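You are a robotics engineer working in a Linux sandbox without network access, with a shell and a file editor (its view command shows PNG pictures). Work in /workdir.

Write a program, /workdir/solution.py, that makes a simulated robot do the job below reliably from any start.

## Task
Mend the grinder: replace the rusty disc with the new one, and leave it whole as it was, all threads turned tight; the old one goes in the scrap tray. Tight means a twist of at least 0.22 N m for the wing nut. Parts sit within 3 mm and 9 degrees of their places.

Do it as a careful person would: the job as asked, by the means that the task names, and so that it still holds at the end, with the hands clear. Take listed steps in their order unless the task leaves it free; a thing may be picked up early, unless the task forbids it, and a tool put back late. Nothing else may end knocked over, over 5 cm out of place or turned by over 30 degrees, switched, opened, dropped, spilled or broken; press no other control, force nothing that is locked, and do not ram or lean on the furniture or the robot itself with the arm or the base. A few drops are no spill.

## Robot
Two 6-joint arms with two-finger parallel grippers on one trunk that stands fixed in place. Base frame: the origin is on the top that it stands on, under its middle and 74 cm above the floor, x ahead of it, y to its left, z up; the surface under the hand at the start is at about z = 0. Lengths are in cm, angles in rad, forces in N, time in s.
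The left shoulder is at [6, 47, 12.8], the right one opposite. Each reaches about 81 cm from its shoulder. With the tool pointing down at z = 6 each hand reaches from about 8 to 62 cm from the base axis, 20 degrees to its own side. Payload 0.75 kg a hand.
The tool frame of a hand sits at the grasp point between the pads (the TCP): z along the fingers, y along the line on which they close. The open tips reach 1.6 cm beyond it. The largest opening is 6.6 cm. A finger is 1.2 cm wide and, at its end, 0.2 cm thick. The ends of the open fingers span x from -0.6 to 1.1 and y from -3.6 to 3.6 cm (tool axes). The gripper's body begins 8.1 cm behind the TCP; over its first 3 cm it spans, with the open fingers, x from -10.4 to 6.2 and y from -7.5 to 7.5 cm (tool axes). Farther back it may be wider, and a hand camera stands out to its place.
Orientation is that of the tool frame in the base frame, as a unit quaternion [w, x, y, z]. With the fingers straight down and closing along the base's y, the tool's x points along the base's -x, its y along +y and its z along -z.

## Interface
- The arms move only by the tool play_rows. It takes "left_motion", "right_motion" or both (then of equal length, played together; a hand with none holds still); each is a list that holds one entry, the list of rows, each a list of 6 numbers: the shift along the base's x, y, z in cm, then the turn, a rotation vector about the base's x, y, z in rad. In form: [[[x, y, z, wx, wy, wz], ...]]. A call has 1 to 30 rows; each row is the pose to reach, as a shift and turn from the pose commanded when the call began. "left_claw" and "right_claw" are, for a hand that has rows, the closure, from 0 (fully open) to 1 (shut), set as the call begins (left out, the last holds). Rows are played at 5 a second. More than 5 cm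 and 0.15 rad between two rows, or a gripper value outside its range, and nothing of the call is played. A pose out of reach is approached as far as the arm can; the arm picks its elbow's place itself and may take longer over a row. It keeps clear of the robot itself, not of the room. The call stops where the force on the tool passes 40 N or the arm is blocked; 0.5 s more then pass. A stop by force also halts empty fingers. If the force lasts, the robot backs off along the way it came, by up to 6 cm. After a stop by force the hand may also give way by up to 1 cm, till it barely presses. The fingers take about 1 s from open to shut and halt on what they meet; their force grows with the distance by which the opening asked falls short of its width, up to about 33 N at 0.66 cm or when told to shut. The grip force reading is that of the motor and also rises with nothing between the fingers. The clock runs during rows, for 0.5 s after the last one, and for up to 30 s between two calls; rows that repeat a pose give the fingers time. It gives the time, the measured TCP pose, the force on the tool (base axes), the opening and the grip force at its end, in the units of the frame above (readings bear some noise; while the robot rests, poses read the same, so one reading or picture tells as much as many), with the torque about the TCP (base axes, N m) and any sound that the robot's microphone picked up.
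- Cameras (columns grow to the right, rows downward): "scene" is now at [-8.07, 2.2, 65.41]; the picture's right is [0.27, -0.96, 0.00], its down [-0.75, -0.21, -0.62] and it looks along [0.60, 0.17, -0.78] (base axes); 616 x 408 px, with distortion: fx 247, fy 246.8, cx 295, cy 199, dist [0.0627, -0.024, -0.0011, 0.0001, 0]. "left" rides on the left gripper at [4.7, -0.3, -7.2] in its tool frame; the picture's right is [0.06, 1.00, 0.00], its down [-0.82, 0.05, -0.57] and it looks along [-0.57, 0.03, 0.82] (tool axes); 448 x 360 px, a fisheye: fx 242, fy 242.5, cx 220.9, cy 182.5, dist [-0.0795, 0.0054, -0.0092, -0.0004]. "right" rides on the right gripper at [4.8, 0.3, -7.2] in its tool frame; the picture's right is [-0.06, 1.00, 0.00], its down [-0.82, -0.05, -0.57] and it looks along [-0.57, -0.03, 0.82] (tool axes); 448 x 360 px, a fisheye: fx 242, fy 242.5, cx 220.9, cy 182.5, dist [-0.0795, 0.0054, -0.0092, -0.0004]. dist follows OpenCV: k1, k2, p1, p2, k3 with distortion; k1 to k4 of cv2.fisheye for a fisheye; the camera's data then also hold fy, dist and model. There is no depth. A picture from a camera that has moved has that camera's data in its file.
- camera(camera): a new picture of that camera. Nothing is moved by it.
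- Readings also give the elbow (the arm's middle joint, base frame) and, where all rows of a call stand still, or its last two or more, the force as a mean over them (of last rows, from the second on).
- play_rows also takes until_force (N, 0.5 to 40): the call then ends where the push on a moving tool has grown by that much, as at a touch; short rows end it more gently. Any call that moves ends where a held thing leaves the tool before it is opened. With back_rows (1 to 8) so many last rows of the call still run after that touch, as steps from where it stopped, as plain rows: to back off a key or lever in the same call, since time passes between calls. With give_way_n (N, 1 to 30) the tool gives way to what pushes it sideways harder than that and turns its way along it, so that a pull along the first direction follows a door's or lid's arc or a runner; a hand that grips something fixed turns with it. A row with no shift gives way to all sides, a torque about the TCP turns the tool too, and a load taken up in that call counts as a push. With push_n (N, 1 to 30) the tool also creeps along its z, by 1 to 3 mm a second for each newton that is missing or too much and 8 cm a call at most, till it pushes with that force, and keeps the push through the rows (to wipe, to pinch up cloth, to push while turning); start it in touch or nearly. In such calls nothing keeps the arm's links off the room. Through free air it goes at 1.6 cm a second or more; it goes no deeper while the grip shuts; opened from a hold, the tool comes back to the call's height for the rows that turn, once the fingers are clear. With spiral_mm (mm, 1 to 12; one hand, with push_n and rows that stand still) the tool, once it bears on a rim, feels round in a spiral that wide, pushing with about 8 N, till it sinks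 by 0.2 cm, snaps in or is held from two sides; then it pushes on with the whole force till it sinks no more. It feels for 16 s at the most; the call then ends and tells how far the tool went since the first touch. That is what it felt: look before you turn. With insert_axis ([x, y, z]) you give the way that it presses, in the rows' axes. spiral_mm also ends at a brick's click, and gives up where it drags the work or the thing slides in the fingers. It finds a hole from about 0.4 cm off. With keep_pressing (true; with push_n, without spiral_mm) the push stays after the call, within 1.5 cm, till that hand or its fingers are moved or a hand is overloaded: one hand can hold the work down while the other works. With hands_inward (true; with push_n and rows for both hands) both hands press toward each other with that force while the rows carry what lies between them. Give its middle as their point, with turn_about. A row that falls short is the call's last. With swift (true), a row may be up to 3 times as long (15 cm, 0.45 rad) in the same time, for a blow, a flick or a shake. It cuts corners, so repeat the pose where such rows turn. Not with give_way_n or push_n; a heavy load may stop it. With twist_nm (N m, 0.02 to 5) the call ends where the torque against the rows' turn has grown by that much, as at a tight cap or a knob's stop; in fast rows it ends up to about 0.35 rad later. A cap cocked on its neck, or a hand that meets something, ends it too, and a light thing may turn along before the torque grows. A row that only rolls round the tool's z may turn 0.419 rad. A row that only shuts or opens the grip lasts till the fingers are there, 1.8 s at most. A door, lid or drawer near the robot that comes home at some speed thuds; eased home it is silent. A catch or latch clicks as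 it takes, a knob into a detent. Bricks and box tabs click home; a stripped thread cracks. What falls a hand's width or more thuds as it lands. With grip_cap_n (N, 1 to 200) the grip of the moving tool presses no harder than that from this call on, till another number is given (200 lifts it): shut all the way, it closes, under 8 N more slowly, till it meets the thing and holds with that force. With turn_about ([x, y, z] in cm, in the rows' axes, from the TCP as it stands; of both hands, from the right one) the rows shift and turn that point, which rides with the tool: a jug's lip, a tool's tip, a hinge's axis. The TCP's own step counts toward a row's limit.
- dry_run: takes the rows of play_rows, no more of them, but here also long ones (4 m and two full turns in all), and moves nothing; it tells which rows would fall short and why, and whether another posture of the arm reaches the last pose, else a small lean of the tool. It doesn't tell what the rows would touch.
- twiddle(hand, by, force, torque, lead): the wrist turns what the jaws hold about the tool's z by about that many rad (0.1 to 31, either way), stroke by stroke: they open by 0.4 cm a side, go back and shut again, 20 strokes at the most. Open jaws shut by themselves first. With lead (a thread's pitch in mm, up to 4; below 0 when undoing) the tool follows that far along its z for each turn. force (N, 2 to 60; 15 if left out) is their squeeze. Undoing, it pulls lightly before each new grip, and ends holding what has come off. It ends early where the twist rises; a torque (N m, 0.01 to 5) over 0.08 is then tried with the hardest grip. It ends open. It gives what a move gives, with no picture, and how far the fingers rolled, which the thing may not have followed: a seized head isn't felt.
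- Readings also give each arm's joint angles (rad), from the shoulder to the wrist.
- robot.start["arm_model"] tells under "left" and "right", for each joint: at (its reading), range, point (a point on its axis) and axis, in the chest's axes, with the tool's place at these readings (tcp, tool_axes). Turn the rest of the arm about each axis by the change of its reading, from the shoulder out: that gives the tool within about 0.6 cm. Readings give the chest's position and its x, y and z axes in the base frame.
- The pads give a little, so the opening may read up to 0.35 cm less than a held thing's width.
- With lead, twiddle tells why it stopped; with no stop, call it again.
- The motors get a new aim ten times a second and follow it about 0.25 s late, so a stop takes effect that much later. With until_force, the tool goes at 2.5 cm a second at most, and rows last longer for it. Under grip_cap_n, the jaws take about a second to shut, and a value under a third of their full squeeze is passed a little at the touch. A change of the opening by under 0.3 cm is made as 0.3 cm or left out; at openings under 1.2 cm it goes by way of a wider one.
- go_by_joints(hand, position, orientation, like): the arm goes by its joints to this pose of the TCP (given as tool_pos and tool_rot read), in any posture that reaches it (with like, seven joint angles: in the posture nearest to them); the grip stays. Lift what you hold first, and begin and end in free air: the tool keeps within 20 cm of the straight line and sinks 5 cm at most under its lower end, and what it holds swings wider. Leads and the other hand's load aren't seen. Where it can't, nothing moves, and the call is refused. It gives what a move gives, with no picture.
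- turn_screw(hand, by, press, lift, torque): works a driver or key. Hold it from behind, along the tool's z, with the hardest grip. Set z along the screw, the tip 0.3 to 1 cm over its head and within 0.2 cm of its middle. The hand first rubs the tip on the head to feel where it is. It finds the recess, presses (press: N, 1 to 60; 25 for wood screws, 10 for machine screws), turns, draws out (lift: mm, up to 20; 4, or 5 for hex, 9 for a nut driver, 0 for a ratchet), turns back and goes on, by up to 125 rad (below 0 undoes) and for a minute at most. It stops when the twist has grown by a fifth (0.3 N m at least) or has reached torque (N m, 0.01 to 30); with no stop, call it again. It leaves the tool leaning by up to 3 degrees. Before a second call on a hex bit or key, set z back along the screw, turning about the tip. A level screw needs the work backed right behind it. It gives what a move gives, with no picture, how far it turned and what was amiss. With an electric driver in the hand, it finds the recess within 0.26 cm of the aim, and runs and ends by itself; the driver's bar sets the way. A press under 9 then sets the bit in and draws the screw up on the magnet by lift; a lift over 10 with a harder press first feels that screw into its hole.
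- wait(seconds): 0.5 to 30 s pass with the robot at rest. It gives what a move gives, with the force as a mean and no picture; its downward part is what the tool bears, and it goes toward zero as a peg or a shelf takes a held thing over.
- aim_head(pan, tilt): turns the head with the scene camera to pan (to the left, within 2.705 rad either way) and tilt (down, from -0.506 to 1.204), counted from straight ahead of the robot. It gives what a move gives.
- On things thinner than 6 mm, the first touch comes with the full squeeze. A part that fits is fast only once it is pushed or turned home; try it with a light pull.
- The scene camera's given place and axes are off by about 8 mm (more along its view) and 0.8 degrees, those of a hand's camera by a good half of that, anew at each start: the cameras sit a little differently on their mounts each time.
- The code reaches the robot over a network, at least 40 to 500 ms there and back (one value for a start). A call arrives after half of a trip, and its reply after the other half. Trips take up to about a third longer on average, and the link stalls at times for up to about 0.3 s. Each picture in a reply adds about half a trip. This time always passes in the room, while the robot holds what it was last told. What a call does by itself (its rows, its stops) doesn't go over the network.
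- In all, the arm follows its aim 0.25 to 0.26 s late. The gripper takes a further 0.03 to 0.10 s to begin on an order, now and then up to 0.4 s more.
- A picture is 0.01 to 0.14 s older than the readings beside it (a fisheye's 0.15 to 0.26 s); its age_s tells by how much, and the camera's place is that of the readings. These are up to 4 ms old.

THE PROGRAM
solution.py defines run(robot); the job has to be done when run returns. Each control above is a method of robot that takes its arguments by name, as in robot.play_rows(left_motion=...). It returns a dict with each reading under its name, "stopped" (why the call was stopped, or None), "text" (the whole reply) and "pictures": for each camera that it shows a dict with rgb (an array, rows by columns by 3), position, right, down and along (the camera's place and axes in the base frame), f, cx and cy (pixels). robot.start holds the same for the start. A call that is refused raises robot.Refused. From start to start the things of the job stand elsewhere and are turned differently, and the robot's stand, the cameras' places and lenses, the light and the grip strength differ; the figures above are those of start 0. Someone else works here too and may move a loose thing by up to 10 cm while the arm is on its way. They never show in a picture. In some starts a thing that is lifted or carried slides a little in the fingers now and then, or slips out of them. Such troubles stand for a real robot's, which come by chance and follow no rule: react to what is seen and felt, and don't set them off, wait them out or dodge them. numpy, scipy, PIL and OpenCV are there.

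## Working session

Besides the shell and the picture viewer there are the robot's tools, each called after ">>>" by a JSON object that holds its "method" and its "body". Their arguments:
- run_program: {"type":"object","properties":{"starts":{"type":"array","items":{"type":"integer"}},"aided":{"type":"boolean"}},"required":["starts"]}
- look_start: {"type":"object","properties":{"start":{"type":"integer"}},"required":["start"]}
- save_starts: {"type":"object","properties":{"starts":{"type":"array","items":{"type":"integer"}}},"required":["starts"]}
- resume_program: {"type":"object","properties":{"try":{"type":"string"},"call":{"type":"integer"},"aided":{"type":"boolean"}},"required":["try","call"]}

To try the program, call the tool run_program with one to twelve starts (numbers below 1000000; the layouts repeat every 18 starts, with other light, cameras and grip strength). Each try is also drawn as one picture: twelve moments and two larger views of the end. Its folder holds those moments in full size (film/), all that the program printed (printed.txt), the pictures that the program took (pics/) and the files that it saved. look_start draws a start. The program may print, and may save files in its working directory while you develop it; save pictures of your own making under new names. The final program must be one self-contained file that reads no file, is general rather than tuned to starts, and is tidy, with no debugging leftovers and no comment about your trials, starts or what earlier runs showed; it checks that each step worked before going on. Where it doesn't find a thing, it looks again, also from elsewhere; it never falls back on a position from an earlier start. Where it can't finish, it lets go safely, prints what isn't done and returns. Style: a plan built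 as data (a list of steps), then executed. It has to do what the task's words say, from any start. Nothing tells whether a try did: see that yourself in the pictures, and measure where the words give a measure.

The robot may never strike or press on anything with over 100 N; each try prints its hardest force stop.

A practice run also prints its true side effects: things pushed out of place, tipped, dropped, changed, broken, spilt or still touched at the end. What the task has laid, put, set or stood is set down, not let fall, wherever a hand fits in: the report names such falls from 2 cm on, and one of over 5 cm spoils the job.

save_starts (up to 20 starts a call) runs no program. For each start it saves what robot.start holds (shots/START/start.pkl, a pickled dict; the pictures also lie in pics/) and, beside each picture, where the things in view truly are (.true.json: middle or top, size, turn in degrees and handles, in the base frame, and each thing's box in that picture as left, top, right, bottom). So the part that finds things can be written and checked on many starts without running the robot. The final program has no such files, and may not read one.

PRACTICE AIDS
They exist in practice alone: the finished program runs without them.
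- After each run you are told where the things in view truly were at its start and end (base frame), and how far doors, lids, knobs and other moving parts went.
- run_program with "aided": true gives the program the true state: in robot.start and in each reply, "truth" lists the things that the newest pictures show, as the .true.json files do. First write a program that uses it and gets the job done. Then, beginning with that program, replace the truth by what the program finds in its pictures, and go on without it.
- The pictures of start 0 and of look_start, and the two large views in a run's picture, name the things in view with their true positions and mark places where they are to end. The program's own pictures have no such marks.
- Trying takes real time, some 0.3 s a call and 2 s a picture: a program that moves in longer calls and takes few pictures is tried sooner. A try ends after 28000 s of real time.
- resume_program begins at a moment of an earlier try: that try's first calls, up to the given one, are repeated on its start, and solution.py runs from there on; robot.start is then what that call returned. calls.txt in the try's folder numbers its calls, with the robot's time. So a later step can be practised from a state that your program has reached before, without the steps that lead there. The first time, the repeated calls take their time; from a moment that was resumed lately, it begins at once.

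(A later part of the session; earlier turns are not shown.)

```bash
cd /workdir && cat src/e_job.py
```

```text
# ---------------------------------------------------------------- the things of the job

HOVER = 8                       # distance from which the hand looks at a thing
PITCH, THREAD = 0.1, 0.6
TIGHT = 0.33                    # N m, well over the 0.22 that are asked for, since the reading holds some friction
WRIST = 2.85                    # how far the wrist is wound either way
LAG = 0.35                      # how far a nut turns in the jaws till its wings bear on the fingers
PECKS = (0, 0), (0, 0), (0.12, 0), (-0.12, 0), (0, 0.12), (0, -0.12)
YAWS = 0, 0.8, -0.8, 1.6, -1.6, 2.4, -2.4, 3.0
LEANS = 0, 0.3, -0.3, 0.5, -0.5, 0.65, -0.65, 0.8, -0.8, 0.95, -0.95, 1.1, -1.1
LEDGES = 3.07, 12.6, 14.6, 16.3     # heights at which a dropped part may come to lie on the grinder
TUMBLED = spread(0.8, 0.8, 0.6, 0.15, 0.15, 0.15)
PAD = np.array([0.3, 0, TIP - 0.5])     # the point of the tool with which it pinches
OTHER = {"left": "right", "right": "left"}
X, Y, Z = np.eye(3)


def hand(p, yaw, pitch=0.0, roll=0.0):
    return pose(p) @ spin(yaw) @ pose(R=rot([roll, pitch, 0])) @ DOWN


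def tool_for(place, hold, yaw, period=0):
    """The tool's pose that has a part at a place, turned about it by whole periods to head nearest to yaw."""
    turn = wrap(yaw - heading(place @ inv(hold)))
    return place @ spin(round(turn / period) * period if period else turn) @ inv(hold)


class Thing:
    """Something to be found. A turn by period leaves it the same; patch is its colour, height and area.

    Its lies are the poses in which it rests on a level: upright, or toppled by one of the given turns."""

    def __init__(self, name, shape, period, patch, spacing, topples=(), tilt=0.02, least=GOOD):
        self.name, self.shape, self.period, self.patch = name, shape, period, patch
        self.spacing, self.least = spacing, least
        self.flat = spread(0.6, 0.6, 0.4, tilt, tilt, 0.15)
        self.lies = [pose()] + [shape.resting(rot(turn)) for turn in topples]
        self.place = None

    def fit_at(self, view, spot, cov, lie=pose(), *effort):
        return search(view, self.shape, inv(view.T) @ spot @ lie, about(lie, cov), self.spacing, *effort)

    def best_fit(self, view, spot, cov, lie=pose()):
        """Its pose in a picture when it lies so near a spot, however it is turned there."""
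        turns = np.arange(0, 2 * PI if lean(lie) else self.period or 0.1, 0.3)
        return max((self.fit_at(view, spot @ spin(turn), cov, lie, 2500, 2) for turn in turns), key=Fit.merit)

    def recognise(self, view, spots, body):
        """The fit that best shows it outside a body, with its spot, its lie and their spread; None if none does.

        Only if it rests on no level is it taken to lean on something."""
        found = []
        for cov in (self.flat, TUMBLED):
            for lie, spot in itertools.product(self.lies, spots):
                spot = levelled(view.T @ self.best_fit(view, spot, cov, lie).T @ inv(lie), spot[2, 3])
                fit = self.fit_at(view, spot, cov, lie)
                outside = body.clearance(apply(up(0.4) @ view.T @ fit.T, self.shape.points())) > -0.3
                if outside and fit.is_good(self.least + fit.luck()) and fit.strain < 12:
                    found.append((fit, spot, lie, cov))
                    if self.is_plain(fit, lie, cov):
                        return found[-1]
            if found:
                return max(found, key=lambda entry: entry[0].merit())
        return None

    def is_plain(self, fit, lie, cov):
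        return cov is self.flat and not lean(lie) and fit.is_good(self.least + fit.luck() + 0.1)


class Part(Thing):
    """A part of the grinder, which meets its shaft or stud at the height entry over its seat.

    The jaws close on its width, their tips so high over its foot and its axis so far ahead in the tool.
    Where that cannot be done, they make do with one of the pinches: a point, a direction and a width."""

    def __init__(self, name, side, looks, pinches, seat, entry, width, tips, ahead, seated=True):
        super().__init__(name, *looks)
        self.side, self.pinches, self.seat, self.entry, self.seated = side, pinches, seat, entry, seated
        self.width = self.span = width                      # span: the width by which it is now held
        self.grasp = inv(spin(PI / 2) @ pose((ahead, 0, tips + TIP)) @ DOWN)
        self.threaded = self.shape is NUT
        self.opening = 5.0 if self.threaded else width + 1.8
        self.rest = THREAD if self.threaded else 0.0        # how high over its seat it rests unscrewed
        self.rise = 0.0                                     # how high over its seat it now is on the thread
        self.arm = self.seen = None                         # the arm that holds it, and its pose before that camera
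        self.askew = False

    def hold(self):
        """Its pose in the tool that holds it."""
        return self.arm.camera_mount() @ self.seen

    def carried(self):
        return self.arm.tool() @ self.hold()

    def has_slipped(self):
        return self.arm.reading("opening") < 0.65 * self.span

    def is_astray(self):
        """Whether it is a nut in the hand that does not reach its stud."""
        return self.threaded and self.arm.side != self.side

    def comes_to_lie(self, place):
        self.arm, self.place, self.askew = None, place, False

    def proper_grips(self, T):
        """Poses of the tool that take it as it has to be held when it lies at T."""
        grips = [tool_for(T, self.grasp, yaw, self.period) for yaw in YAWS] if lean(T) < 0.4 else []
        return sorted(grips, key=lambda grip: abs(heading(grip)))

    def makeshift_grips(self, T):
        """Other poses of the tool with the width that they close on; first those that best help to right it."""
        grips, level = [], apply(T, self.shape.ends)[..., 2].min()
        for point, direction, width in self.pinches:
            x, y, z = T[:3, :3] @ direction
            for yaw, pitch in itertools.product((math.atan2(-x, y), math.atan2(x, -y)) if abs(z) < 0.45 else (), LEANS):
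                grip = hand(apply(T, point), yaw, pitch) @ pose(-PAD)
                grip = up(max(0, level + 0.1 - apply(grip, [(-0.1, 0, TIP), (0.75, 0, TIP)])[:, 2].min())) @ grip
                righting = lean(inv(grip) @ T) * (abs(T[2, 2]) < 0.7)
                grips.append((0.4 * abs(pitch) + 0.05 * (abs(yaw) + norm(point)) - righting, grip, width))
        return [entry[1:] for entry in sorted(grips, key=lambda entry: entry[0])]

    def pushes(self, T, way):
        """Poses of the shut hand with its tips just behind the part, the upright ones first."""
        points = apply(T, self.shape.points())
        offsets = points - points.mean(0)
        behind = (offsets @ way)[np.abs(np.cross(offsets, way)[:, 2]) < 1].min() - 0.8
        tips = *(points.mean(0) + behind * way)[:2], points[:, 2].min() + 0.45
        return (hand(tips, yaw, pitch) @ pose(-PAD - 0.5 * Z) for pitch in LEANS for yaw in YAWS)

    def settings(self, spot):
        """Its poses on a spot, held as it is: upright, then ever more askew as the hand leans less."""
        hold = self.hold()
        leaning = [(hand((0, 0, 0), 0, pitch, roll) @ hold)[:3, :3] for pitch in LEANS for roll in LEANS[:9]]
        askew = sorted(map(self.shape.resting, leaning), key=lambda T: lean(T) + 0.4 * apply(T, Z)[2])
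        for T in [pose()] + askew * self.askew:
            for yaw in YAWS:
                yield pose(spot[:3, 3]) @ spin(yaw - heading(T @ inv(hold))) @ T


def all_parts():
    def across(height, width):
        return [(Z * height, direction, width) for direction in ring(1, 0, 12)[:6]]
    new = (DISC, PI / 2, (STEEL, 1.3, 55), 0.008, (), 0.12), across(1.5, 2.7)
    rusty = (DISC, PI / 2, (RUST, 0.7, 55), 0.008, (), 0.12, 0.27), across(1.5, 2.7)
    collar = (COLLAR, 0, (BRASS, 1, 4.5), 0.006, [X * PI / 2]), across(0.5, 2.6)
    by_bar = [((0, y, 0.5), *way) for y in (2.5, -2.5, 5.2, -5.2) for way in ((X, 2.15), (Z, 1.0))]
    yoke = (YOKE, PI, (RED, 1, 30), 0.008, [Y * PI / 2, Y * PI, X * 2.85]), [(Z * 2.3, Y, 2.0)] + by_bar
    nut = (NUT, PI, (STEEL, 1, 1.5), 0.005, [Y * PI / 2, Y * 2, Y * PI]), [(Z * 0.6, X, 1.25), (Z * 1.3, Y, 3.4)]
    return [Part("new disc", "right", *new, up(12.2), 2.9, 2.7, 1.05, 0.3, seated=False),
            Part("rusty disc", "left", *rusty, up(12.2), 2.9, 2.7, 1.05, 0.3),
            Part("brass collar", "right", *collar, up(14.2), 0.9, 2.6, 0.35, 0.3),
            Part("red yoke", "left", *yoke, up(15.3), 1.9, 2.15, 0.3, 0.3),
            Part("left nut", "left", *nut, pose((0, STUD_Y, 16.3)), 0.9, 1.25, 0.33, 0.05),
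            Part("right nut", "right", *nut, pose((0, -STUD_Y, 16.3)), 0.9, 1.25, 0.33, 0.05)]


class Job:
    """The steps of the plan. Each starts from whatever state it finds, so it can be tried again."""

    def __init__(self, robot):
        self.link, self.belief = Link(robot), Belief()
        self.arms = {side: Arm(self.link, self.belief, side) for side in ("left", "right")}
        self.parts = {part.name: part for part in all_parts()}
        self.tray = Thing("scrap tray", TRAY, PI / 2, (GREEN, 1.2, 225), 0.01)
        self.leaflets, self.room = Shape(), np.zeros(GRID.shape[:2])
        self.out = set(self.arms)
        self.grinder_known = self.grinder_lost = False

    def grinder(self):
        return self.belief.place("grinder")

    def grinder_shape(self):
        seated = [(part.shape, up(part.rise) @ part.seat) for part in self.parts.values() if part.seated]
        return Shape.joined([(FRAME, pose())] + seated)

    def body(self):
        return Shape.joined([(self.grinder_shape(), self.grinder())])

    def obstacles(self):
        return Shape.joined([(shape, pose()) for shape in (self.body(), ROBOT, self.leaflets)])

    def seat(self, part, height=0.0):
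        return self.grinder() @ up(part.rise + height) @ part.seat

    def side_on(self, arm):
        """The heading at which the hand's camera looks along the yoke from the arm's own side."""
        return heading(self.grinder()) - arm.sign * PI / 2

    def load_of(self, arm):
        return next((part for part in self.parts.values() if part.arm is arm), None)

    # ------------------------------------------------------------ getting about

    def without_parts(self, room):
        """A map of the room on the table, less what the parts laid down take up."""
        for part in self.parts.values():
            if part.place is not None:
                room = np.minimum(room, np.linalg.norm(GRID - part.place[:2, 3], axis=2) - 2)
        return room

    def space(self, arm, opening=None):
        """The room for the hand as it now is, or for the empty hand at some opening."""
        part = None if opening else self.load_of(arm)
        load = apply(part.hold(), part.shape.points()) if part else np.zeros((0, 3))
        return Space(arm, self.obstacles(), self.without_parts(self.room), opening or arm.reading("opening"), load)

    def travel(self, arm, goal, within=None):
        for T in self.space(arm).route(goal):
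            arm.move(T)
        arm.move(goal, within)

    def park(self, side):
        if side in self.out:
            self.travel(self.arms[side], hand((21, 36 * self.arms[side].sign, 26), 0))
            self.out.discard(side)

    def use(self, side):
        """The arm of that side, with the other one out of its way."""
        self.park(OTHER[side])
        self.out.add(side)
        return self.arms[side]

    def withdraw(self):
        for side in self.arms:
            self.park(side)

    # ------------------------------------------------------------ looking

    def scene(self):
        return View(self.link.call("camera", camera="scene")["pictures"]["scene"])

    def grinder_in(self, view, guesses, cov):
        shape = self.grinder_shape()
        fits = [search(view, shape, inv(view.T) @ T, cov, 0.008) for T in guesses]
        return max(fits, key=Fit.merit, default=Fit(pose(), cov))

    def find_grinder(self):
        """Finds it with the scene camera, by its red yoke or near where it was last seen."""
        self.withdraw()
        around = [pose((x, y, 0)) @ self.grinder() for x in range(-9, 10, 3) for y in range(-9, 10, 3)]
        for pan, tilt in ((0, 1.0), (0.5, 0.9), (-0.5, 0.9), (0, 0.7)):
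            self.link.call("aim_head", pan=pan, tilt=tilt)
            view = self.scene()
            by_yoke = [T @ spin(turn) for T in patches(view, RED, 16, 30) for turn in (0, PI)]
            fit = self.grinder_in(view, around if self.grinder_known else by_yoke, spread(1, 1, 0.8, 0.015, 0.015, 0.1))
            if fit.is_good():
                self.belief.expect("grinder", levelled(view.T @ fit.T, 0), spread(1.3, 1.3, 0.1, 0.002, 0.002, 0.03))
                self.grinder_known, self.grinder_lost, self.leaflets = True, False, Shape()
                view = self.overview()
                self.leaflets, self.room = leaflets(view), room_on_table(view)
                return
        raise Trouble("the grinder is nowhere to be seen")

    def calibrate(self, side):
        """Learns how the arm and its camera truly stand from three views of the grinder."""
        arm, good = self.use(side), 0
        arm.grip(FULL_OPENING)
        for x, y, z, yaw in ((-3.8, 3, 25, 0), (-0.8, 7, 24, -1.4), (-1.8, 6, 22.5, 0.6)):
            arm.move(arm.within_reach(self.grinder() @ hand((x, y * arm.sign, z), yaw * arm.sign)))
            view = arm.look()
            good += arm.check_mount(view) & self.sight_grinder(view)
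        if good < 2:
            self.grinder_lost = True
            raise Trouble(f"the {side} hand's camera does not make out the grinder")

    def sight_grinder(self, view):
        return self.belief.sight(view, "grinder", self.grinder_shape(), 0.012)

    def check_grinder(self, view):
        if not self.sight_grinder(view):
            self.belief.unsettle(1.0)
            if not self.sight_grinder(view):
                self.grinder_lost = True
                raise Trouble("the grinder is not where it was")

    def overview(self):
        """A picture of the table from the scene camera, put right by the grinder in it."""
        view = self.scene()
        fit = self.grinder_in(view, [self.grinder()], spread(1.2, 1.2, 1, 0.012, 0.012, 0.015))
        if fit.is_good():
            view.T = pose(self.grinder()[:3, 3] - (view.T @ fit.T)[:3, 3]) @ view.T
        view.hiding.append((self.obstacles(), inv(view.T)))
        return view

    def look(self, arm):
        """A picture from the hand, which also tells how its load now lies in the jaws."""
        view, part = arm.look(), self.load_of(arm)
        if part is None:
            return view
        if part.has_slipped():
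            raise Trouble(f"the {part.name} has slipped from the jaws")
        fit = search(view, part.shape, part.seen, spread(0.12, 0.12, 0.12, 0.03, 0.03, 0.08), part.spacing)
        if not fit.is_good(part.least + 0.12):
< truncated lines 296-445 >
...)]
        for arm in arms:
            spaces = {opening: self.space(arm, opening) for opening in {entry[1] for entry in grips}}
            for grip, opening, span in grips:
                if spaces[opening].lets_pass([up(3) @ grip, grip]):
                    return arm, grip, opening, span
        self.push_out(arms, part, place)
        raise Trouble(f"the jaws could not get round the {part.name} where it lay")

    def push_out(self, arms, part, place):
        """Pushes a part out of a nook of the grinder with the shut jaws, as far to the side as there is room for."""
        points, body = apply(up(0.4) @ place, part.shape.points()), self.body()
        ways = [way for way in ring(1, 0, 12) if all(body.clearance(points + step * way) > 0 for step in (1, 3, 5))]
        ways.sort(key=lambda way: -abs(apply(inv(self.grinder()), place[:3, 3] + 3 * way)[1]))
        for way, space in itertools.product(ways, [self.space(arm, 0.1) for arm in arms]):
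            for T in part.pushes(place, way):
                if space.lets_pass([up(2.5) @ T, T, pose(6 * way) @ T]):
                    arm = self.use(space.arm.side)
                    arm.grip(0)
                    self.travel(arm, up(2.5) @ T, 0.15)
                    for goal in (T, pose(6 * way) @ T):
                        arm.glide(goal, 0.4, free=False, until_force=12)
                    part.place = pose(5 * way) @ part.place
                    return

    def pick_up(self, part):
        arms = [self.arms[part.side], self.arms[OTHER[part.side]]]
        self.find(part, arms)
        first = self.belief.place("thing")
        arm, grip, opening, span = self.choose_grip(arms, part, first)

        def goal(height):
            followed = self.belief.place("thing") @ inv(first) @ grip
            if span:
                followed = pose(apply(followed, PAD) - apply(grip, PAD)) @ grip
            return up(height) @ followed
        self.use(arm.side).grip(opening)
        self.travel(arm, goal(3))
        for height, within in ((1.2, 0.15), (0, 0.1)):
            if not self.belief.sight(self.look_about(arm), "thing", part.shape, part.spacing, part.least):
                raise Trouble(f"the {part.name} is no longer where it was")
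            arm.move(goal(height), within, 0.6)
        self.take(arm, part, self.belief.place("thing"), span)

    def regrip(self, arm, part, back):
        """Opens the jaws round a nut, winds the wrist back well over the yoke, and comes down to the nut again."""
        def goal(height):
            return tool_for(self.seat(part, height), part.grasp, heading(arm.tool()))
        arm.grip(part.opening)
        arm.move(goal(max(0.5 - part.rise, 0)), 0.25, 0.5)
        if arm.roll(back, twist_nm=0.25):
            raise Trouble(f"the open jaws met something by the {part.name}")
        arm.move(goal(0), 0.14, 0.5, (0.7, 0.7, 1, 3, 3, 0))

    def unscrew(self, part):
        arm = self.reach_for(part, heading(self.grinder()) - PI / 2)
        if arm.wound() + PI > WRIST:
            self.regrip(arm, part, -PI)
        for _ in range(24):
            self.pinch(arm, part)
            if arm.roll(PI, twist_nm=0.55):
                raise Trouble(f"the {part.name} does not turn")
            part.rise = min(part.rise + PITCH / 2, THREAD)
            if part.rise > THREAD - 0.01 and arm.comes_free():
                self.take(arm, part, arm.tool() @ part.grasp @ spin(-LAG))
                return
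            self.regrip(arm, part, -PI)
        raise Trouble(f"the {part.name} does not come off")

    # ------------------------------------------------------------ putting down

    def free_spot(self, arm, part):
        """The bare spot nearest to the grinder where the hand can set the part down and take it up again.

        If the arm now hides them all, the first picture of the table has to do."""
        sign, needs, yaws = (-arm.sign, any, YAWS) if part.is_astray() else (arm.sign, all, (0, 0.5, -0.5))
        points, space = GRID[::4, ::4].reshape(-1, 2), self.space(arm, part.opening)
        away = points - self.grinder()[:2, 3]
        for room in map(self.without_parts, (np.minimum(self.room, room_on_table(self.overview())), self.room)):
            if part.shape is YOKE:
                room = cv2.erode(room, np.ones((round(13 / CELL), 1), np.uint8))
            room = room[::4, ::4].ravel() - 3 * (part.shape is DISC)
            for k in np.argsort(np.linalg.norm(away, axis=1) - 4 * np.minimum(room, 5)):
                if room[k] > 2.5 and away[k, 1] * sign > 0 and points[k, 0] > 8 and away[k, 0] < 14:
                    if needs(space.admits(hand((*points[k], 2.2), yaw), 1) for yaw in yaws):
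                        return pose((*points[k], 0))
        raise Trouble(f"there is no room to lay the {part.name} down")

    def let_go(self, part):
        """Takes the weight off the hand, opens the jaws and draws back; gives a picture from there."""
        arm, place = part.arm, part.carried()
        arm.bear(0)
        arm.grip(part.span + 1.2 if part.askew else part.opening)
        part.comes_to_lie(place)
        arm.move(arm.tool() @ up(-3.5), speed=1)
        return arm.look()

    def set_down(self, part, spot):
        """Rests the part on a spot, as near upright as its hold allows, and sees that it lies upright."""
        arm = part.arm
        for _ in range(3):
            hold, space = part.hold(), self.space(arm, part.span + 1.2)
            rest = next((T for T in part.settings(spot) if space.admits(T @ inv(hold))), None)
            if rest is None:
                raise Trouble(f"the hand has no room to set the {part.name} down")
            self.travel(arm, up(2) @ rest @ inv(hold))
            self.look(arm)
            if matches(hold, part.hold(), 0.8, 0.8, 0.1):
                break
        if not arm.glide(up(-3.5) @ arm.tool(), 0.25, free=False, until_force=5)["stopped"]:
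            raise Trouble(f"the {part.name} did not meet the level it was to rest on")
        view = self.let_go(part)
        part.place = levelled(part.place, spot[2, 3])
        fit = search(view, part.shape, inv(view.T) @ part.place, part.flat, part.spacing)
        if not (fit.is_good(part.least) and matches(part.place, view.T @ fit.T, 1.5, 0.8, 0.12)):
            raise Trouble(f"the {part.name} does not lie as it was put")
        part.place = levelled(view.T @ fit.T, spot[2, 3])

    def lay_aside(self, name):
        part = self.parts[name]
        self.set_down(part, self.free_spot(self.grab(part), part))

    def scrap(self, name):
        part = self.parts[name]
        self.find(self.tray, [self.fetch(part)])
        self.set_down(part, levelled(self.tray.place, 0.4))

    def check_scrap(self, name):
        """Makes sure that the part lies in the tray: from afar, and from near if that leaves a doubt."""
        part, arm = self.parts[name], self.arms[self.parts[name].side]
        if part.arm is None:
            self.withdraw()
            view = self.overview()
            if any(apart(A, B) < 2.5 for A in patches(view, *part.patch) for B in patches(view, *self.tray.patch)):
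                return
            self.find(self.tray, [arm])
            self.find(part, [arm])
        if part.arm or apart(part.place, self.tray.place) > 3:
            self.scrap(name)
            raise Trouble(f"the {part.name} had to be put in the tray again")

    # ------------------------------------------------------------ putting back

    def bring_over(self, part, yaw, period):
        """Lines the part up over its shaft or stud and eases it on, with a new aim whenever it catches."""
        arm = part.arm
        weights = (1, 1, 0.2, 2.5, 2.5, STUD_Y if part.shape is YOKE else 1)

        def goal(height, aside=(0, 0)):
            return pose((*aside, 0)) @ tool_for(self.seat(part, height), part.hold(), yaw, period)

        def line_up(height, within, aside=(0, 0)):
            self.check_grinder(self.look(arm))
            if part.askew:
                raise Trouble(f"the {part.name} has shifted in the jaws")
            arm.move(goal(part.entry + height, aside), speed=0.5)
            arm.move(goal(part.entry + height, aside), within, 0.5, weights)

        def sinks_to(height, aside):
            if arm.glide(goal(height, aside), 0.2, free=False)["stopped"]:
                raise Trouble(f"the {part.name} was stopped on its way down: {self.link.last['stopped']}")
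            return (inv(self.seat(part)) @ part.carried())[2, 3] < max(height + 0.55, part.rest + 0.35)
        self.belief.unsettle(0.15)
        self.travel(arm, goal(part.entry + 2.5))
        line_up(1.0, 0.2)
        for aside in PECKS:
            line_up(0.4, 0.06, aside)
            heights = *np.arange(part.entry - 0.9, part.rest - 0.2, -1), part.rest - 0.5
            if all(sinks_to(height, aside) for height in heights):
                self.check_grinder(self.look(arm))
                if matches(self.seat(part, part.rest), part.carried(), 0.25, 0.27, 0.09):
                    return
            arm.glide(up(self.seat(part, part.entry + 1)[2, 3] - part.carried()[2, 3]) @ arm.tool(), 0.4, free=False)
            self.belief.unsettle(0.1)
        raise Trouble(f"the {part.name} does not go down on to its seat")

    def sits_right(self, part, view):
        """Whether the picture shows the part on its seat."""
        others = [(other.shape, up(other.rise) @ other.seat) for other in self.parts.values()
                  if other.seated and other is not part]
        view.hiding.append((Shape.joined([(FRAME, pose())] + others), inv(view.T) @ self.grinder() @ up(-0.15)))
        seat = inv(view.T) @ self.seat(part)
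        fit = search(view, part.shape, seat, spread(0.2, 0.2, 0.4, 0.05, 0.05, 0.08), part.spacing)
        return fit.is_good() and matches(seat, fit.T, 0.25, 0.3, 0.08)

    def fit(self, name):
        part = self.parts[name]
        arm = self.fetch(part)
        self.bring_over(part, self.side_on(arm), part.period)
        view = self.let_go(part)
        view.hiding.append((part.shape, inv(view.T) @ part.place))
        self.check_grinder(view)
        view.hiding.pop()
        if not self.sits_right(part, view):
            raise Trouble(f"the {part.name} does not sit right")
        part.seated, part.place = True, None

    def start_thread(self, part):
        """Sets the nut on its stud with the wrist wound up, gives it nearly a turn and tries it with a pull."""
        arm = self.fetch(part)
        facing_ahead = arm.posture(tool_for(self.seat(part, 2), part.hold(), 0))
        if facing_ahead is None:
            raise Trouble(f"the {arm.side} hand cannot reach the stud of the {part.name}")
        self.bring_over(part, WRIST - arm.sign * facing_ahead[5], 0)
        arm.bear(0.25)
        arm.roll(-WRIST - arm.wound(), twist_nm=0.2)
        if part.has_slipped() or arm.comes_free():
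            raise Trouble(f"the {part.name} did not take the thread")
        part.arm, part.seated, part.rise = None, True, THREAD - PITCH
        self.regrip(arm, part, PI - LAG)
        return arm

    def tighten(self, arm, part):
        """Turns a snug nut on in small steps; gives the twist that the last two of them reached."""
        twists = [0.0, 0.0]
        while min(twists[-2:]) < TIGHT and arm.wound() > -WRIST:
            arm.roll(-0.05)
            if abs(arm.reading("opening") - part.width) > 0.45:
                raise Trouble(f"the jaws slipped off the {part.name}")
            twists.append(arm.reading("ft_torque")[2])
        return min(twists[-2:])

    def screw_on(self, name):
        part, twist = self.parts[name], 0.0
        arm = self.reach_for(part, heading(self.grinder()) + PI / 2) if part.seated else self.start_thread(part)
        for _ in range(24):
            self.pinch(arm, part)
            if twist > 0.15 or arm.roll(-WRIST - arm.wound(), twist_nm=0.15):
                twist = self.tighten(arm, part)
                if twist >= TIGHT:
                    break
            part.rise = max(part.rise - PITCH / 2, 0)
            self.regrip(arm, part, PI)
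        else:
            raise Trouble(f"the {part.name} does not come tight")
        part.rise = 0.0
        arm.grip(part.opening)
        arm.move(up(3.5) @ arm.tool(), speed=1)
        view = arm.look()
        self.check_grinder(view)
        self.check_wings(part, view)
        if not self.sits_right(part, view):
            self.unscrew(part)
            raise Trouble(f"the {part.name} was tight but not down on the yoke")
        print(f"The {part.name} is tight at {twist:.2f} N m.")

    # ------------------------------------------------------------ after a mishap

    def recover(self):
        """Notes what has left the hand, frees the jaws of what is not to be held, and draws the hand up."""
        for side in sorted(self.out):
            arm, part = self.arms[side], self.load_of(self.arms[side])
            if part:
                arm.grip(0)
                if part.has_slipped():
                    below, seat = levelled(part.carried(), 0), self.seat(part, part.rest)
                    part.comes_to_lie(seat if apart(below, seat) < 3 else below)
            empty = self.load_of(arm) is None
            if empty and arm.reading("finger_force") > 5:
                arm.grip(arm.reading("opening") + 1.5)
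            if arm.tool()[2, 3] < CRUISE - 1:
                arm.move(arm.within_reach(arm.tool() @ up(-min(4, CRUISE - arm.tool()[2, 3]))), speed=0.6)
            if empty:
                arm.grip(5)
        self.belief.unsettle(0.3)
        if self.grinder_lost:
            self.find_grinder()

    def empty_hands(self):
        self.grinder_lost = False
        self.recover()
        for part in self.parts.values():
            if part.arm:
                self.lay_aside(part.name)


PLAN = [("find_grinder",), ("calibrate", "left"), ("calibrate", "right"),
        ("lay_aside", "right nut"), ("lay_aside", "left nut"), ("lay_aside", "red yoke"), ("lay_aside", "brass collar"),
        ("scrap", "rusty disc"),
        ("fit", "new disc"), ("fit", "brass collar"), ("fit", "red yoke"),
        ("screw_on", "left nut"), ("screw_on", "right nut"),
        ("check_scrap", "rusty disc"), ("withdraw",)]
GIVING_UP = [("empty_hands",), ("withdraw",)]
ATTEMPTS = 10


def carry_out(job, step):
    action, *arguments = step
    for attempt in range(ATTEMPTS):
        try:
            if attempt:
                job.recover()
            getattr(job, action)(*arguments)
            return True
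        except (Trouble, np.linalg.LinAlgError) as trouble:
            print(f"{' '.join(step)}: {trouble}")
    return False


def run(robot):
    job = Job(robot)
    for done, step in enumerate(PLAN):
        if not carry_out(job, step):
            for last_step in GIVING_UP:
                carry_out(job, last_step)
            print("Not done:", "; ".join(" ".join(rest) for rest in PLAN[done:]))
            return
    print("The grinder is mended.")
```

```bash
cd /workdir && sed -n 290,450p src/e_job.py
```

```text
        if part is None:
            return view
        if part.has_slipped():
            raise Trouble(f"the {part.name} has slipped from the jaws")
        fit = search(view, part.shape, part.seen, spread(0.12, 0.12, 0.12, 0.03, 0.03, 0.08), part.spacing)
        if not fit.is_good(part.least + 0.12):
            wide = search(view, part.shape, part.seen, spread(0.4, 0.4, 0.7, 0.15, 0.15, 0.25), part.spacing, 12000, 8)
            fit = wide if wide.score > fit.score + 0.03 else fit
        if fit.is_good(part.least):
            part.seen = fit.T
        proper = part.span == part.width and matches(part.grasp, part.hold(), 0.6, 0.45, 0.15)
        part.askew = not (proper and fit.is_good(part.least))
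        view.hiding.append((part.shape, part.seen))
        return view

    def look_about(self, arm):
        """A picture from the hand in which the grinder only hides things."""
        view = self.look(arm)
        if apart(arm.tool(), self.grinder()) < 14:
            self.sight_grinder(view)
        view.hiding.append((self.obstacles(), inv(view.T) @ up(-0.15)))
        return view

    def spots(self, view, thing):
        """The patches of a thing's colour in a picture, nearest first to where it was."""
        colour, height, area = thing.patch
        last, found = self.grinder() if thing.place is None else thing.place, patches(view, colour, height, area)
        if thing.place is not None and apart(last, self.grinder()) < 16:
            clearance = self.body().clearance
            on_ledges = [up(z) @ T for z in LEDGES for T in patches(view, colour, z + height, area)]
            found += [T for T in on_ledges if clearance(apply(T, [-0.3 * Z])) < 0.3 < clearance(apply(T, [Z]))]
        others = [part.place for part in self.parts.values()
                  if part is not thing and part.place is not None and part.threaded]
        found = [T for T in found if all(apart(T, other) > 2 for other in others)]
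        return sorted(found, key=lambda T: apart(T, last))[:4]

    def leads(self, thing, arms):
        """Places where a loose thing may be: where it was, then patches of its colour in ever more views."""
        if thing.place is not None:
            yield thing.place
            self.withdraw()
        yield from self.spots(self.overview(), thing)
        for arm in arms:
            for x, y, yaw in ((18, 20, 0), (22, 14, -1.6), (38, 12, -2.2), (34, 16, 0), (30, 32, 0)):
                self.travel(self.use(arm.side), hand((x, y * arm.sign, CRUISE), yaw * arm.sign))
                yield from self.spots(self.look_about(arm), thing)

    def viewpoints(self, arms, place):
        """Arms with poses from which their cameras see a place, the near and upright ones first."""
        spaces, around = [self.space(arm) for arm in arms], apply(place, ring(1.2, 0.9, 6))
        for extra, pitch, space, yaw in itertools.product((0, 5, 13), (0, 0.5, -0.5, 0.9, -0.9), spaces, YAWS):
            T = hand(place[:3, 3], yaw, pitch) @ up(-HOVER - extra)
            if space.obstacles.hides((T @ space.arm.camera_mount())[:3, 3], around).mean() < 0.4 and space.admits(T):
                yield space.arm, T

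    def examine(self, thing, arms, place):
        """Looks for a thing about a place, from more sides while in doubt, and makes it the belief's thing.

        Gives the arm that saw it, or None."""
        fit = None
        for looks in range(3):
            arm, goal = next(itertools.islice(self.viewpoints(arms, place), looks, None), (None, None))
            if arm is None:
                return None
            self.travel(self.use(arm.side), goal)
            view = self.look_about(arm)
            if not (fit and self.belief.sight(view, "thing", thing.shape, thing.spacing, thing.least + fit.luck())):
                spots = [place] + [T for T in self.spots(view, thing) if apart(T, place) < 12]
                found = thing.recognise(view, spots, self.body())
                if found is None:
                    return None
                fit, place, lie, cov = found
                self.belief.expect("thing", place @ lie, about(lie, cov))
                if not (self.belief.take_in(view, "thing", fit) and thing.is_plain(fit, lie, cov)):
                    continue
            thing.place = place
            return arm
        return None

    def find(self, thing, arms):
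        """Brings the first of the arms that can get there before a loose thing; gives that arm."""
        for place in self.leads(thing, arms):
            arm = self.examine(thing, arms, place)
            if arm:
                return arm
        raise Trouble(f"the {thing.name} is nowhere to be seen")

    # ------------------------------------------------------------ taking

    def grab(self, part):
        """Has the part in a hand, from its seat or from wherever it lies; gives the arm."""
        if part.arm is None:
            if not part.seated:
                self.pick_up(part)
            elif part.threaded:
                self.unscrew(part)
            else:
                self.take(self.reach_for(part, self.side_on(self.arms[part.side])), part, self.seat(part))
        return self.use(part.arm.side)

    def fetch(self, part):
        """Has the part properly in a hand; any other hold only serves to lay it down better."""
        for _ in range(3):
            arm = self.grab(part)
            if not (part.askew or part.is_astray()):
                return arm
            self.lay_aside(part.name)
        raise Trouble(f"the {part.name} cannot be held properly")

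    def reach_for(self, part, yaw):
        """Brings the open jaws round a part on the grinder."""
        arm = self.use(part.side)

        def goal(height):
            return tool_for(self.seat(part, height), part.grasp, yaw, part.period)
        arm.grip(part.opening)
        self.belief.unsettle(0.15)
        self.travel(arm, goal(3))
        view = arm.look()
        self.check_grinder(view)
        if part.threaded:
            self.check_wings(part, view)
        arm.move(goal(1.2), 0.15, 1)
        self.check_grinder(arm.look())
        arm.move(goal(0), 0.12, 0.5)
        return arm

    def check_wings(self, part, view):
        """Notes how a nut stands on its stud, or that it is not there."""
        fit = part.best_fit(view, self.seat(part), spread(0.08, 0.08, 0.2, 0.02, 0.02, 0.15))
        if not fit.is_good():
            part.seated, part.rise = False, 0.0
            part.place = self.seat(part, part.rest)
            raise Trouble(f"the {part.name} is not on its stud")
        part.seat = part.seat @ spin(heading(inv(self.seat(part)) @ view.T @ fit.T))

    def pinch(self, arm, part, span=None):
        if abs(arm.grip(0) - (span or part.width)) > 0.45:
            raise Trouble(f"the jaws did not close on the {part.name}")

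    def take(self, arm, part, place, span=None):
        """Shuts the jaws on a part at a place and lifts it straight up; a makeshift grip has its own span."""
        self.pinch(arm, part, span)
        hold = inv(arm.tool()) @ place
        if span is None:
            hold[1, 3] = 0
        part.arm, part.seen = arm, inv(arm.camera_mount()) @ hold
        part.span, part.askew = span or part.width, span is not None
        part.seated, part.rise, part.place = False, 0.0, None
        if arm.glide(up(1 if span else part.entry + 1.2) @ arm.tool(), 0.4, free=False, until_force=18)["stopped"]:
            raise Trouble(f"the {part.name} did not come up: {self.link.last['stopped']}")

    def choose_grip(self, arms, part, place):
        """The first grip for which there is room: the arm, its pose, the opening and, if makeshift, the span."""
        grips = [(grip, part.opening, None) for grip in part.proper_grips(place)]
        grips += [(grip, span + 1.8, span) for grip, span in part.makeshift_grips(place)]
        for arm in arms:
            spaces = {opening: self.space(arm, opening) for opening in {entry[1] for entry in grips}}
            for grip, opening, span in grips:
                if spaces[opening].lets_pass([up(3) @ grip, grip]):
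                    return arm, grip, opening, span
```

```bash
cd /workdir && cat src/d_arm.py src/d2_space.py
```

```text
# ---------------------------------------------------------------- the arms and their calibration

FULL_OPENING = 6.6
EVENLY = (1, 1, 0.7, 4, 4, 4)       # how much each shift and turn counts toward a miss


class Trouble(Exception):
    """A step did not work."""


class Belief:
    """Kalman filter over what the readings leave out, over the grinder's pose and over that of one loose thing.

    Each arm has six joint offsets, the sag of two joints, its camera's place on the mount and a
    small local error that is forgotten as the arm moves on."""

    ARM = [0.012] * 3 + [0.045] * 3 + [1e-4] * 2 + [0.45, 0.45, 0.9] + [0.008] * 3 + [0.06] * 3 + [0.002] * 3
    SLOTS = {"grinder": slice(40, 46), "thing": slice(46, 52)}

    def __init__(self):
        self.P = spread(*self.ARM, *self.ARM, *[1] * 12)
        self.x = np.zeros(len(self.P))
        self.anchors = {slot: pose() for slot in self.SLOTS}

    def expect(self, slot, T, cov):
        """Starts afresh on the pose of the grinder or of the thing."""
        own = self.SLOTS[slot]
        self.x[own], self.P[own], self.P[:, own] = 0, 0, 0
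        self.P[own, own], self.anchors[slot] = cov, T

    def place(self, slot, x=None):
        return moved(self.anchors[slot], (self.x if x is None else x)[self.SLOTS[slot]])

    def predict(self, model):
        """A pose that depends on the state, its derivative and its covariance."""
        T = model(self.x)
        J = np.stack([step_between(T, model(self.x + e)) * 1e6 for e in np.eye(len(self.x)) * 1e-6], 1)
        return T, J, J @ self.P @ J.T

    def update(self, model, fit):
        """Takes in a measured pose unless it contradicts what is known."""
        noise = 2 * fit.cov
        start = self.x.copy()
        for _ in range(2):
            T, J, cov = self.predict(model)
            surprise = step_between(T, fit.T) + J @ (self.x - start)
            weight = np.linalg.inv(cov + noise)
            if surprise @ weight @ surprise > 60:
                self.x = start
                return False
            gain = self.P @ J.T @ weight
            self.x = start + gain @ surprise
        self.P -= gain @ (cov + noise) @ gain.T
        return True

    def as_seen(self, view, slot):
        return lambda x: inv(view.place(x)) @ self.place(slot, x)

    def take_in(self, view, slot, fit):
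        """A fit of the grinder or the thing in a hand's picture tells on its place and on the camera's."""
        done = self.update(self.as_seen(view, slot), fit)
        view.T = view.place(self.x)
        return done

    def sight(self, view, slot, shape, spacing, least=GOOD):
        """Finds the grinder or the thing near where it is believed to be."""
        guess, _, cov = self.predict(self.as_seen(view, slot))
        fit = search(view, shape, guess, 3 * cov, spacing)
        return fit.is_good(least) and self.take_in(view, slot, fit)

    def unsettle(self, shift):
        """The grinder stands loose: it may have been nudged by about so many cm."""
        own = self.SLOTS["grinder"]
        self.P[own, own] += spread(shift, shift, 0, 0, 0, shift / 8)

    def forget(self, first, share):
        local = slice(first + 14, first + 20)
        self.x[local] *= share
        self.P[local] *= share
        self.P[:, local] *= share
        self.P[local, local] += (1 - share * share) * spread(*self.ARM[14:])


class Arm:
    """One arm. Poses are true ones: the readings corrected by the belief.

    The joints are soft, so the command leads them by their sag and friction. Where the command stands
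    (told) and how much a load adds to the sag are kept up to date by a small Kalman filter."""

    JOINTS = [0, 1, 3, 4, 5, 6]
    SAG = np.array([[5.3e-4, -2.1e-4], [0, 2.6e-4]])        # shoulder and elbow, in rad for each cm of their levers
    FRICTION = np.array([0, 2.5e-4, 1.7e-4, 0, 0, 0])

    def __init__(self, link, belief, side):
        self.link, self.belief, self.side = link, belief, side
        self.sign = 1 if side == "left" else -1
        self.first = 0 if side == "left" else len(Belief.ARM)
        model, chest = link.last["arm_model"][side], np.array(link.last["chest position"])
        self.zero, self.limits, axes, points = (np.array(model[k], float)[self.JOINTS]
                                                for k in ("at", "range", "axis", "point"))
        self.axes, self.points = unit(axes), points + chest
        self.rest = pose(model["tcp"] + chest, orthonormal(model["tool_axes"]))
        self.mount = inv(self.read_pose()) @ View(link.last["pictures"][side]).T
        self.load, self.doubt = 0.0, spread(*[0.25] * 3, *[0.007] * 3, 0)
        self.told = self.command(self.posed())
        self.seen_at = self.joints()

    def reading(self, name):
        return self.link.last[f"{self.side}_{name}"]

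    def joints(self):
        return np.array(self.reading("joint angles"))[self.JOINTS]

    def read_pose(self):
        w, x, y, z = self.reading("tool_rot")
        return pose(self.reading("tool_pos"), Rotation.from_quat([x, y, z, w]).as_matrix())

    def chain(self, q):
        """The tool's pose and Jacobian at these joint angles."""
        T, axes, points = pose(), [], []
        for axis, point, R in zip(self.axes, self.points, rot(self.axes * (q - self.zero)[:, None])):
            axes.append(T[:3, :3] @ axis)
            points.append(apply(T, point))
            T = T @ pose(point - R @ point, R)
        T = T @ self.rest
        return T, np.vstack([np.cross(axes, T[:3, 3] - points).T, np.transpose(axes)])

    def correction(self, q, x):
        """Takes the pose read at joint angles q to the true one."""
        x = x[self.first:]
        read, J = self.chain(q)
        true = self.chain(q + x[:6] - np.r_[0, x[6:8] * J[2, 1:3], 0, 0, 0])[0]
        return shifted(true, x[14:20]) @ inv(read)

    def tool(self):
        return self.correction(self.joints(), self.belief.x) @ self.read_pose()

    def camera_mount(self, x=None):
        return moved(self.mount, (self.belief.x if x is None else x)[self.first + 8:self.first + 14])

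    def solve(self, T, q, true=True):
        """Joint angles near q for a true (or a read) pose."""
        q = q.copy()
        for _ in range(40):
            now, J = self.chain(q)
            miss = gap(self.correction(q, self.belief.x) @ now if true else now, T)
            if norm(miss * [1, 1, 1, 30, 30, 30]) < 0.003:
                return q
            change = np.linalg.solve(J.T @ J + 1e-4 * np.eye(6), J.T @ miss)
            q += change / max(1, np.abs(change).max() / 0.3)
        return None

    def posture(self, goal):
        """Joint angles for a true pose; None if it is out of reach."""
        q = self.joints()
        q[5] -= step_between(self.tool(), pose(R=goal[:3, :3]))[5] * self.sign
        q = self.solve(goal, q)
        if q is None:
            return None
        q[5] = wrap(q[5])
        return q if self.allows(q) else None

    def within_reach(self, goal):
        """The pose, drawn toward the shoulder if it lies a little too far out."""
        inward = unit((self.points[0] - goal[:3, 3]) * [1, 1, 0])
        nearer = (pose(inward * step) @ goal for step in range(8))
        return next((T for T in nearer if self.posture(T) is not None), goal)

    def sweep(self, start, end):
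        """The poses that a glide from one pose to another passes; none if either is out of reach."""
        a, b = self.posture(start), self.posture(end)
        if a is None or b is None:
            return []
        count = math.ceil(max(norm(gap(start, end)[:3]) / 1.5, np.abs(b - a).max() / 0.15)) + 1
        return [pose(p, (self.correction(q, self.belief.x) @ self.chain(q)[0])[:3, :3])
                for p, q in zip(np.linspace(start[:3, 3], end[:3, 3], count), np.linspace(a, b, count))]

    def allows(self, q):
        return q is not None and np.all((q > self.limits[:, 0] + 0.03) & (q < self.limits[:, 1] - 0.03))

    def spare_shoulder(self, q, shoulder):
        """The same place with the sticky shoulder left where it is, at the cost of a slight lean."""
        J, q = self.chain(q)[1][:3], q.copy()
        q[2:5] -= np.linalg.solve(J[:, 2:5], J[:, 1]) * (shoulder - q[1])
        q[1] = shoulder
        return q

    def posed(self):
        """The joint angles that give the pose read."""
        q = self.solve(self.read_pose(), self.joints(), true=False)
        return self.joints() if q is None else q

    def levers(self, q):
        return self.chain(q)[1][2] * [0, 1, 1, 0, 0, 0]

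    def friction(self, q):
        return 0.0024 + self.FRICTION * np.abs(self.levers(q))

    def command(self, q, way=0):
        """The command that holds the joints at q, or draws them there from one way."""
        levers = self.levers(q)
        return q + np.r_[0, self.SAG @ levers[1:3], 0, 0, 0] + self.load * levers + way * self.friction(q)

    def learn(self, miss, noise, size):
        """Takes in by how much the joints overshot a move of that size through free air."""
        T, J = self.chain(self.told)
        rates = np.c_[np.linalg.pinv(J, 1e-4) @ carry(pose(R=T[:3, :3])), -self.levers(self.told)]
        rates[:, :3] = rates[:, :3] @ T[:3, :3].T
        self.doubt += spread(*[0.03] * 3, *[0.001] * 3, 0) * (1 + 3 * min(size, 1))
        cov = rates @ self.doubt @ rates.T + spread(*noise)
        if miss @ np.linalg.solve(cov, miss) < 100:
            gain = self.doubt @ rates.T @ np.linalg.inv(cov)
            change = gain @ miss
            self.told, self.load = self.told + rates[:, :6] @ change[:6], self.load + change[6]
            self.doubt -= gain @ cov @ gain.T

    def play(self, path, claw=None, **options):
        """Commands one set of joint angles after the other, and keeps track of the command."""
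        if claw is not None:
            options[f"{self.side}_claw"] = float(np.clip(claw, 0, 1))
        origin = self.chain(self.told)[0]
        options[f"{self.side}_motion"] = [[gap(origin, self.chain(q)[0]).tolist() for q in path]]
        reply = self.link.call("play_rows", **options)
        if not reply["stopped"] and "out of reach" not in reply["text"]:
            self.told = path[-1].copy()
            return reply
        row = re.search(r"row (\d+).*on the row's line", reply["stopped"] or "")
        if row:
            before, after = [self.told, *path][min(int(row[1]), len(path)) - 1:][:2]
            J = self.chain(after)[1]
            way = J @ (after - before)
            self.told = before + (after - before) * (way @ J @ (self.posed() - before)) / (way @ way + 1e-6)
        else:
            self.told = self.posed()
        self.doubt += spread(*[0.4] * 3, *[0.01] * 3, 0)
        return reply

    def glide(self, goal, speed=2.5, free=True, **options):
        """One straight move, which is learnt from if it goes through free air; else the tool may end pressing."""
        end = self.posture(goal)
        if end is None:
            raise Trouble(f"the {self.side} hand cannot reach {np.round(goal[:3, 3], 1)}")
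        start, read = self.posed(), self.read_pose()
        if abs(end[1] - start[1]) < 0.005:
            end = self.spare_shoulder(end, start[1])
        shift = self.chain(end)[0][:3, 3] - read[:3, 3]
        count = math.ceil(max(norm(shift) / speed, norm((end - start)[[0, 3, 4, 5]]) / 0.1, 1))
        last, path = start, []
        for t in np.arange(1, count + 1) / count:
            between = start + (end - start) * t
            q = self.solve(pose(read[:3, 3] + shift * t, self.chain(between)[0][:3, :3]), between, true=False)
            q = q if self.allows(q) else between
            way, last = np.sign(q - last) * (np.abs(q - last) * count > 0.0012), q
            path.append(self.command(q, way))
        path = [(self.told + path[0]) / 2] * (norm(path[0] - self.told) > 0.06) + path
        path += [path[-1]] * 2 + [self.command(end)] * 2
        for first in range(-(-len(path) % 30), len(path), 30):
            reply = self.play(path[max(first, 0):first + 30], **options)
            if reply["stopped"]:
                return reply
        if free:
            now = self.posed()
            stuck = (now - start) * way < 0.001
            self.learn(now - end, np.hypot(0.0025, stuck * self.friction(end)), np.abs(end - start).max())
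        return reply

    def move(self, goal, within=None, speed=2.5, weights=EVENLY):
        """Goes to a true pose through free air; with within, it corrects until it lies so many cm near."""
        for _ in range(1 if within is None else 8):
            if within is not None and norm(gap(self.tool(), goal) * weights) < within:
                return
            if self.glide(goal, speed)["stopped"]:
                raise Trouble(f"the {self.side} arm was stopped: {self.link.last['stopped']}")
            if norm(gap(self.tool(), goal)[:3]) > 2.5:
                raise Trouble(f"something holds the {self.side} arm back")

    def bear(self, depth):
        """Sets the command so far below (or above) the place where the arm bears on nothing."""
        q = self.posed()
        aim = self.command(q) + np.linalg.pinv(self.chain(q)[1], 1e-4) @ [0, 0, -depth, 0, 0, 0]
        return self.play([*np.linspace(self.told, aim, 4)[1:], aim, aim])

    def comes_free(self):
        """Whether what the jaws hold follows a light upward pull."""
        start = self.tool()[2, 3]
        self.bear(-0.5)
        if self.tool()[2, 3] - start > 0.15:
            return True
        self.bear(0)
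        return False

    def wound(self):
        """The wrist's commanded roll, anticlockwise from above."""
        return self.sign * self.told[5]

    def roll(self, angle, **options):
        """Turns the wrist alone, anticlockwise from above; tells whether it was stopped."""
        end = self.told + np.r_[np.zeros(5), self.sign * angle]
        return self.play(np.linspace(self.told, end, math.ceil(abs(angle) / 0.3) + 1)[1:], **options)["stopped"]

    def grip(self, opening):
        """Opens the jaws to so many cm, or shuts them on a load that is yet to be felt; gives the opening."""
        self.play([self.told], claw=1 - opening / FULL_OPENING, grip_cap_n=200 if opening else 30)
        self.doubt[6], self.doubt[:, 6] = 0, 0
        self.load, self.doubt[6, 6] = (0.0, 0.0) if opening else (self.load, 2.5e-4 ** 2)
        return self.reading("opening")

    def look(self):
        """A new picture from the hand's camera, whose place as a function of the state is view.place."""
        view = View(self.link.call("camera", camera=self.side)["pictures"][self.side])
        q, read = self.joints(), self.read_pose()
        self.belief.forget(self.first, math.exp(-norm((q - self.seen_at) * [4, 4, 4, 2, 2, 0.5]) - 0.03))
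        self.seen_at = q
        view.place = lambda x: self.correction(q, x) @ read @ self.camera_mount(x)
        view.T = view.place(self.belief.x)
        view.finger_marks, covers = fingers(max(self.reading("opening"), 0))
        view.hiding = [(covers, inv(self.camera_mount()))]
        return view

    def check_mount(self, view):
        """Finds the camera's place on the hand from the empty fingers in its picture."""
        def model(x):
            return inv(self.camera_mount(x))
        guess, _, cov = self.belief.predict(model)
        covers, view.hiding = view.hiding[0][0], []
        fit = search(view, view.finger_marks, guess, 2 * cov + spread(*[0.05] * 3, *[0.004] * 3))
        fit.cov = fit.cov + spread(*[0.02] * 3, *[0.002] * 3)
        done = fit.score > 0.45 and self.belief.update(model, fit)
        view.T, view.hiding = view.place(self.belief.x), [(covers, model(self.belief.x))]
        return done


class Link:
    """The robot, with its newest readings."""

    def __init__(self, robot):
        self.robot, self.last = robot, robot.start

    def call(self, name, **arguments):
        try:
            reply = getattr(self.robot, name)(**arguments)
        except self.robot.Refused as refusal:
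            raise Trouble(f"{name} was refused: {refusal}") from refusal
        if "time_s" in reply:
            self.last = reply
        return reply


# ---------------------------------------------------------------- finding a way for the hand

CRUISE = 23                     # height of the TCP at which hand and load clear the grinder
CLUTTER = 3.2                   # height of the things that lie about on the table
ASIDES = [pose()] + [pose(p) for reach in (4, 8, 12) for p in ring(reach, 0, 8)]


def hand_points(opening):
    """Points all over the hand, in the tool frame, but for the very ends of the fingers."""
    prisms = [block(-10.4, 6.2, -7.5, 7.5, -14, -8.1), block(-5, 5, -5, 5, -22, -14), block(3, 6.5, -2.2, 2.2, -9, -6)]
    tip, root = block(-0.4, 1, 0, 0.5, 0.9, 0)[0], block(-3.5, 3, 1, 4.2, -8.1, 0)[0]
    prisms += [tuple((face + [0, opening / 2, 0]) * [1, side, 1] for face in (tip, root)) for side in (1, -1)]
    points = []
    for a, b in prisms:
        counts = [math.ceil(norm(edge) / 1.2) + 1 for edge in (b[1] - b[0], b[3] - b[0], b[0] - a[0])]
        faces = np.linspace(a, b, counts[2])
        grid = np.linspace(*(np.linspace(faces[:, i], faces[:, k], counts[0]) for i, k in ((0, 1), (3, 2))), counts[1])
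        grid[1:-1, 1:-1, 1:-1] = np.nan
        points.append(grid[np.isfinite(grid[..., 0])])
    return np.vstack(points)


class Space:
    """The room that an arm's hand, with the points of its load, has among obstacles and over the table."""

    def __init__(self, arm, obstacles, room, opening, load):
        self.arm, self.obstacles, self.room = arm, obstacles, room
        self.points = np.vstack([hand_points(opening), load])

    def clearance(self, T):
        points = apply(T, self.points)
        cells = np.clip((points[:, :2] - GRID[0, 0]) / CELL, 0, np.array(self.room.shape) - 1).astype(int)
        floor = CLUTTER * ((self.room[tuple(cells.T)] < 0.5) & (self.points[:, 2] < -5))
        return min(self.obstacles.clearance(points), (points[:, 2] - floor).min())

    def is_clear(self, way, margin):
        sweeps = (self.arm.sweep(start, end) for start, end in zip(way, way[1:]))
        return all(sweep and all(self.clearance(T) > margin for T in sweep) for sweep in sweeps)

    def rising(self, T, top):
        return self.arm.within_reach(up(max(top - T[2, 3], 0)) @ T)

    def way_up(self, T, top=CRUISE):
        """Poses that lead from T up to a height, first aside if something hangs over it; None if there are none."""
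        margin = min(0.6, self.clearance(T) - 0.25)
        for out in (aside @ T for aside in ASIDES):
            if self.is_clear([T, out], margin) and self.is_clear([out, self.rising(out, top)], margin):
                return [out, self.rising(out, top)]
        return None

    def admits(self, T, margin=0.5):
        return self.clearance(T) > margin and self.arm.posture(T) is not None and self.way_up(T) is not None

    def lets_pass(self, way):
        """Whether the hand can get to the first of the poses and from there closely by things to the last."""
        return min(map(self.clearance, way)) > 0.3 and self.is_clear(way, 0.3) and self.admits(way[0])

    def route(self, goal):
        """The poses to pass on the way to the goal: none where it is near and clear, else up, across and down."""
        now = self.arm.tool()
        margin = min(1, self.clearance(now), self.clearance(goal)) - 0.3
        if apart(now, goal) < 1.5 and self.is_clear([now, goal], margin):
            return []
        for top in (np.clip(max(now[2, 3], goal[2, 3]), 7, CRUISE), CRUISE):
            rise, fall = (self.way_up(T, top) or [self.rising(T, top)] for T in (now, goal))
            if self.is_clear([rise[-1], fall[-1]], 2.5):
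                break
        way = [now]
        for T in rise + fall[::-1]:
            if all(norm(gap(T, other) * EVENLY) > 1 for other in (way[-1], goal)):
                way.append(T)
        return way[1:]
```

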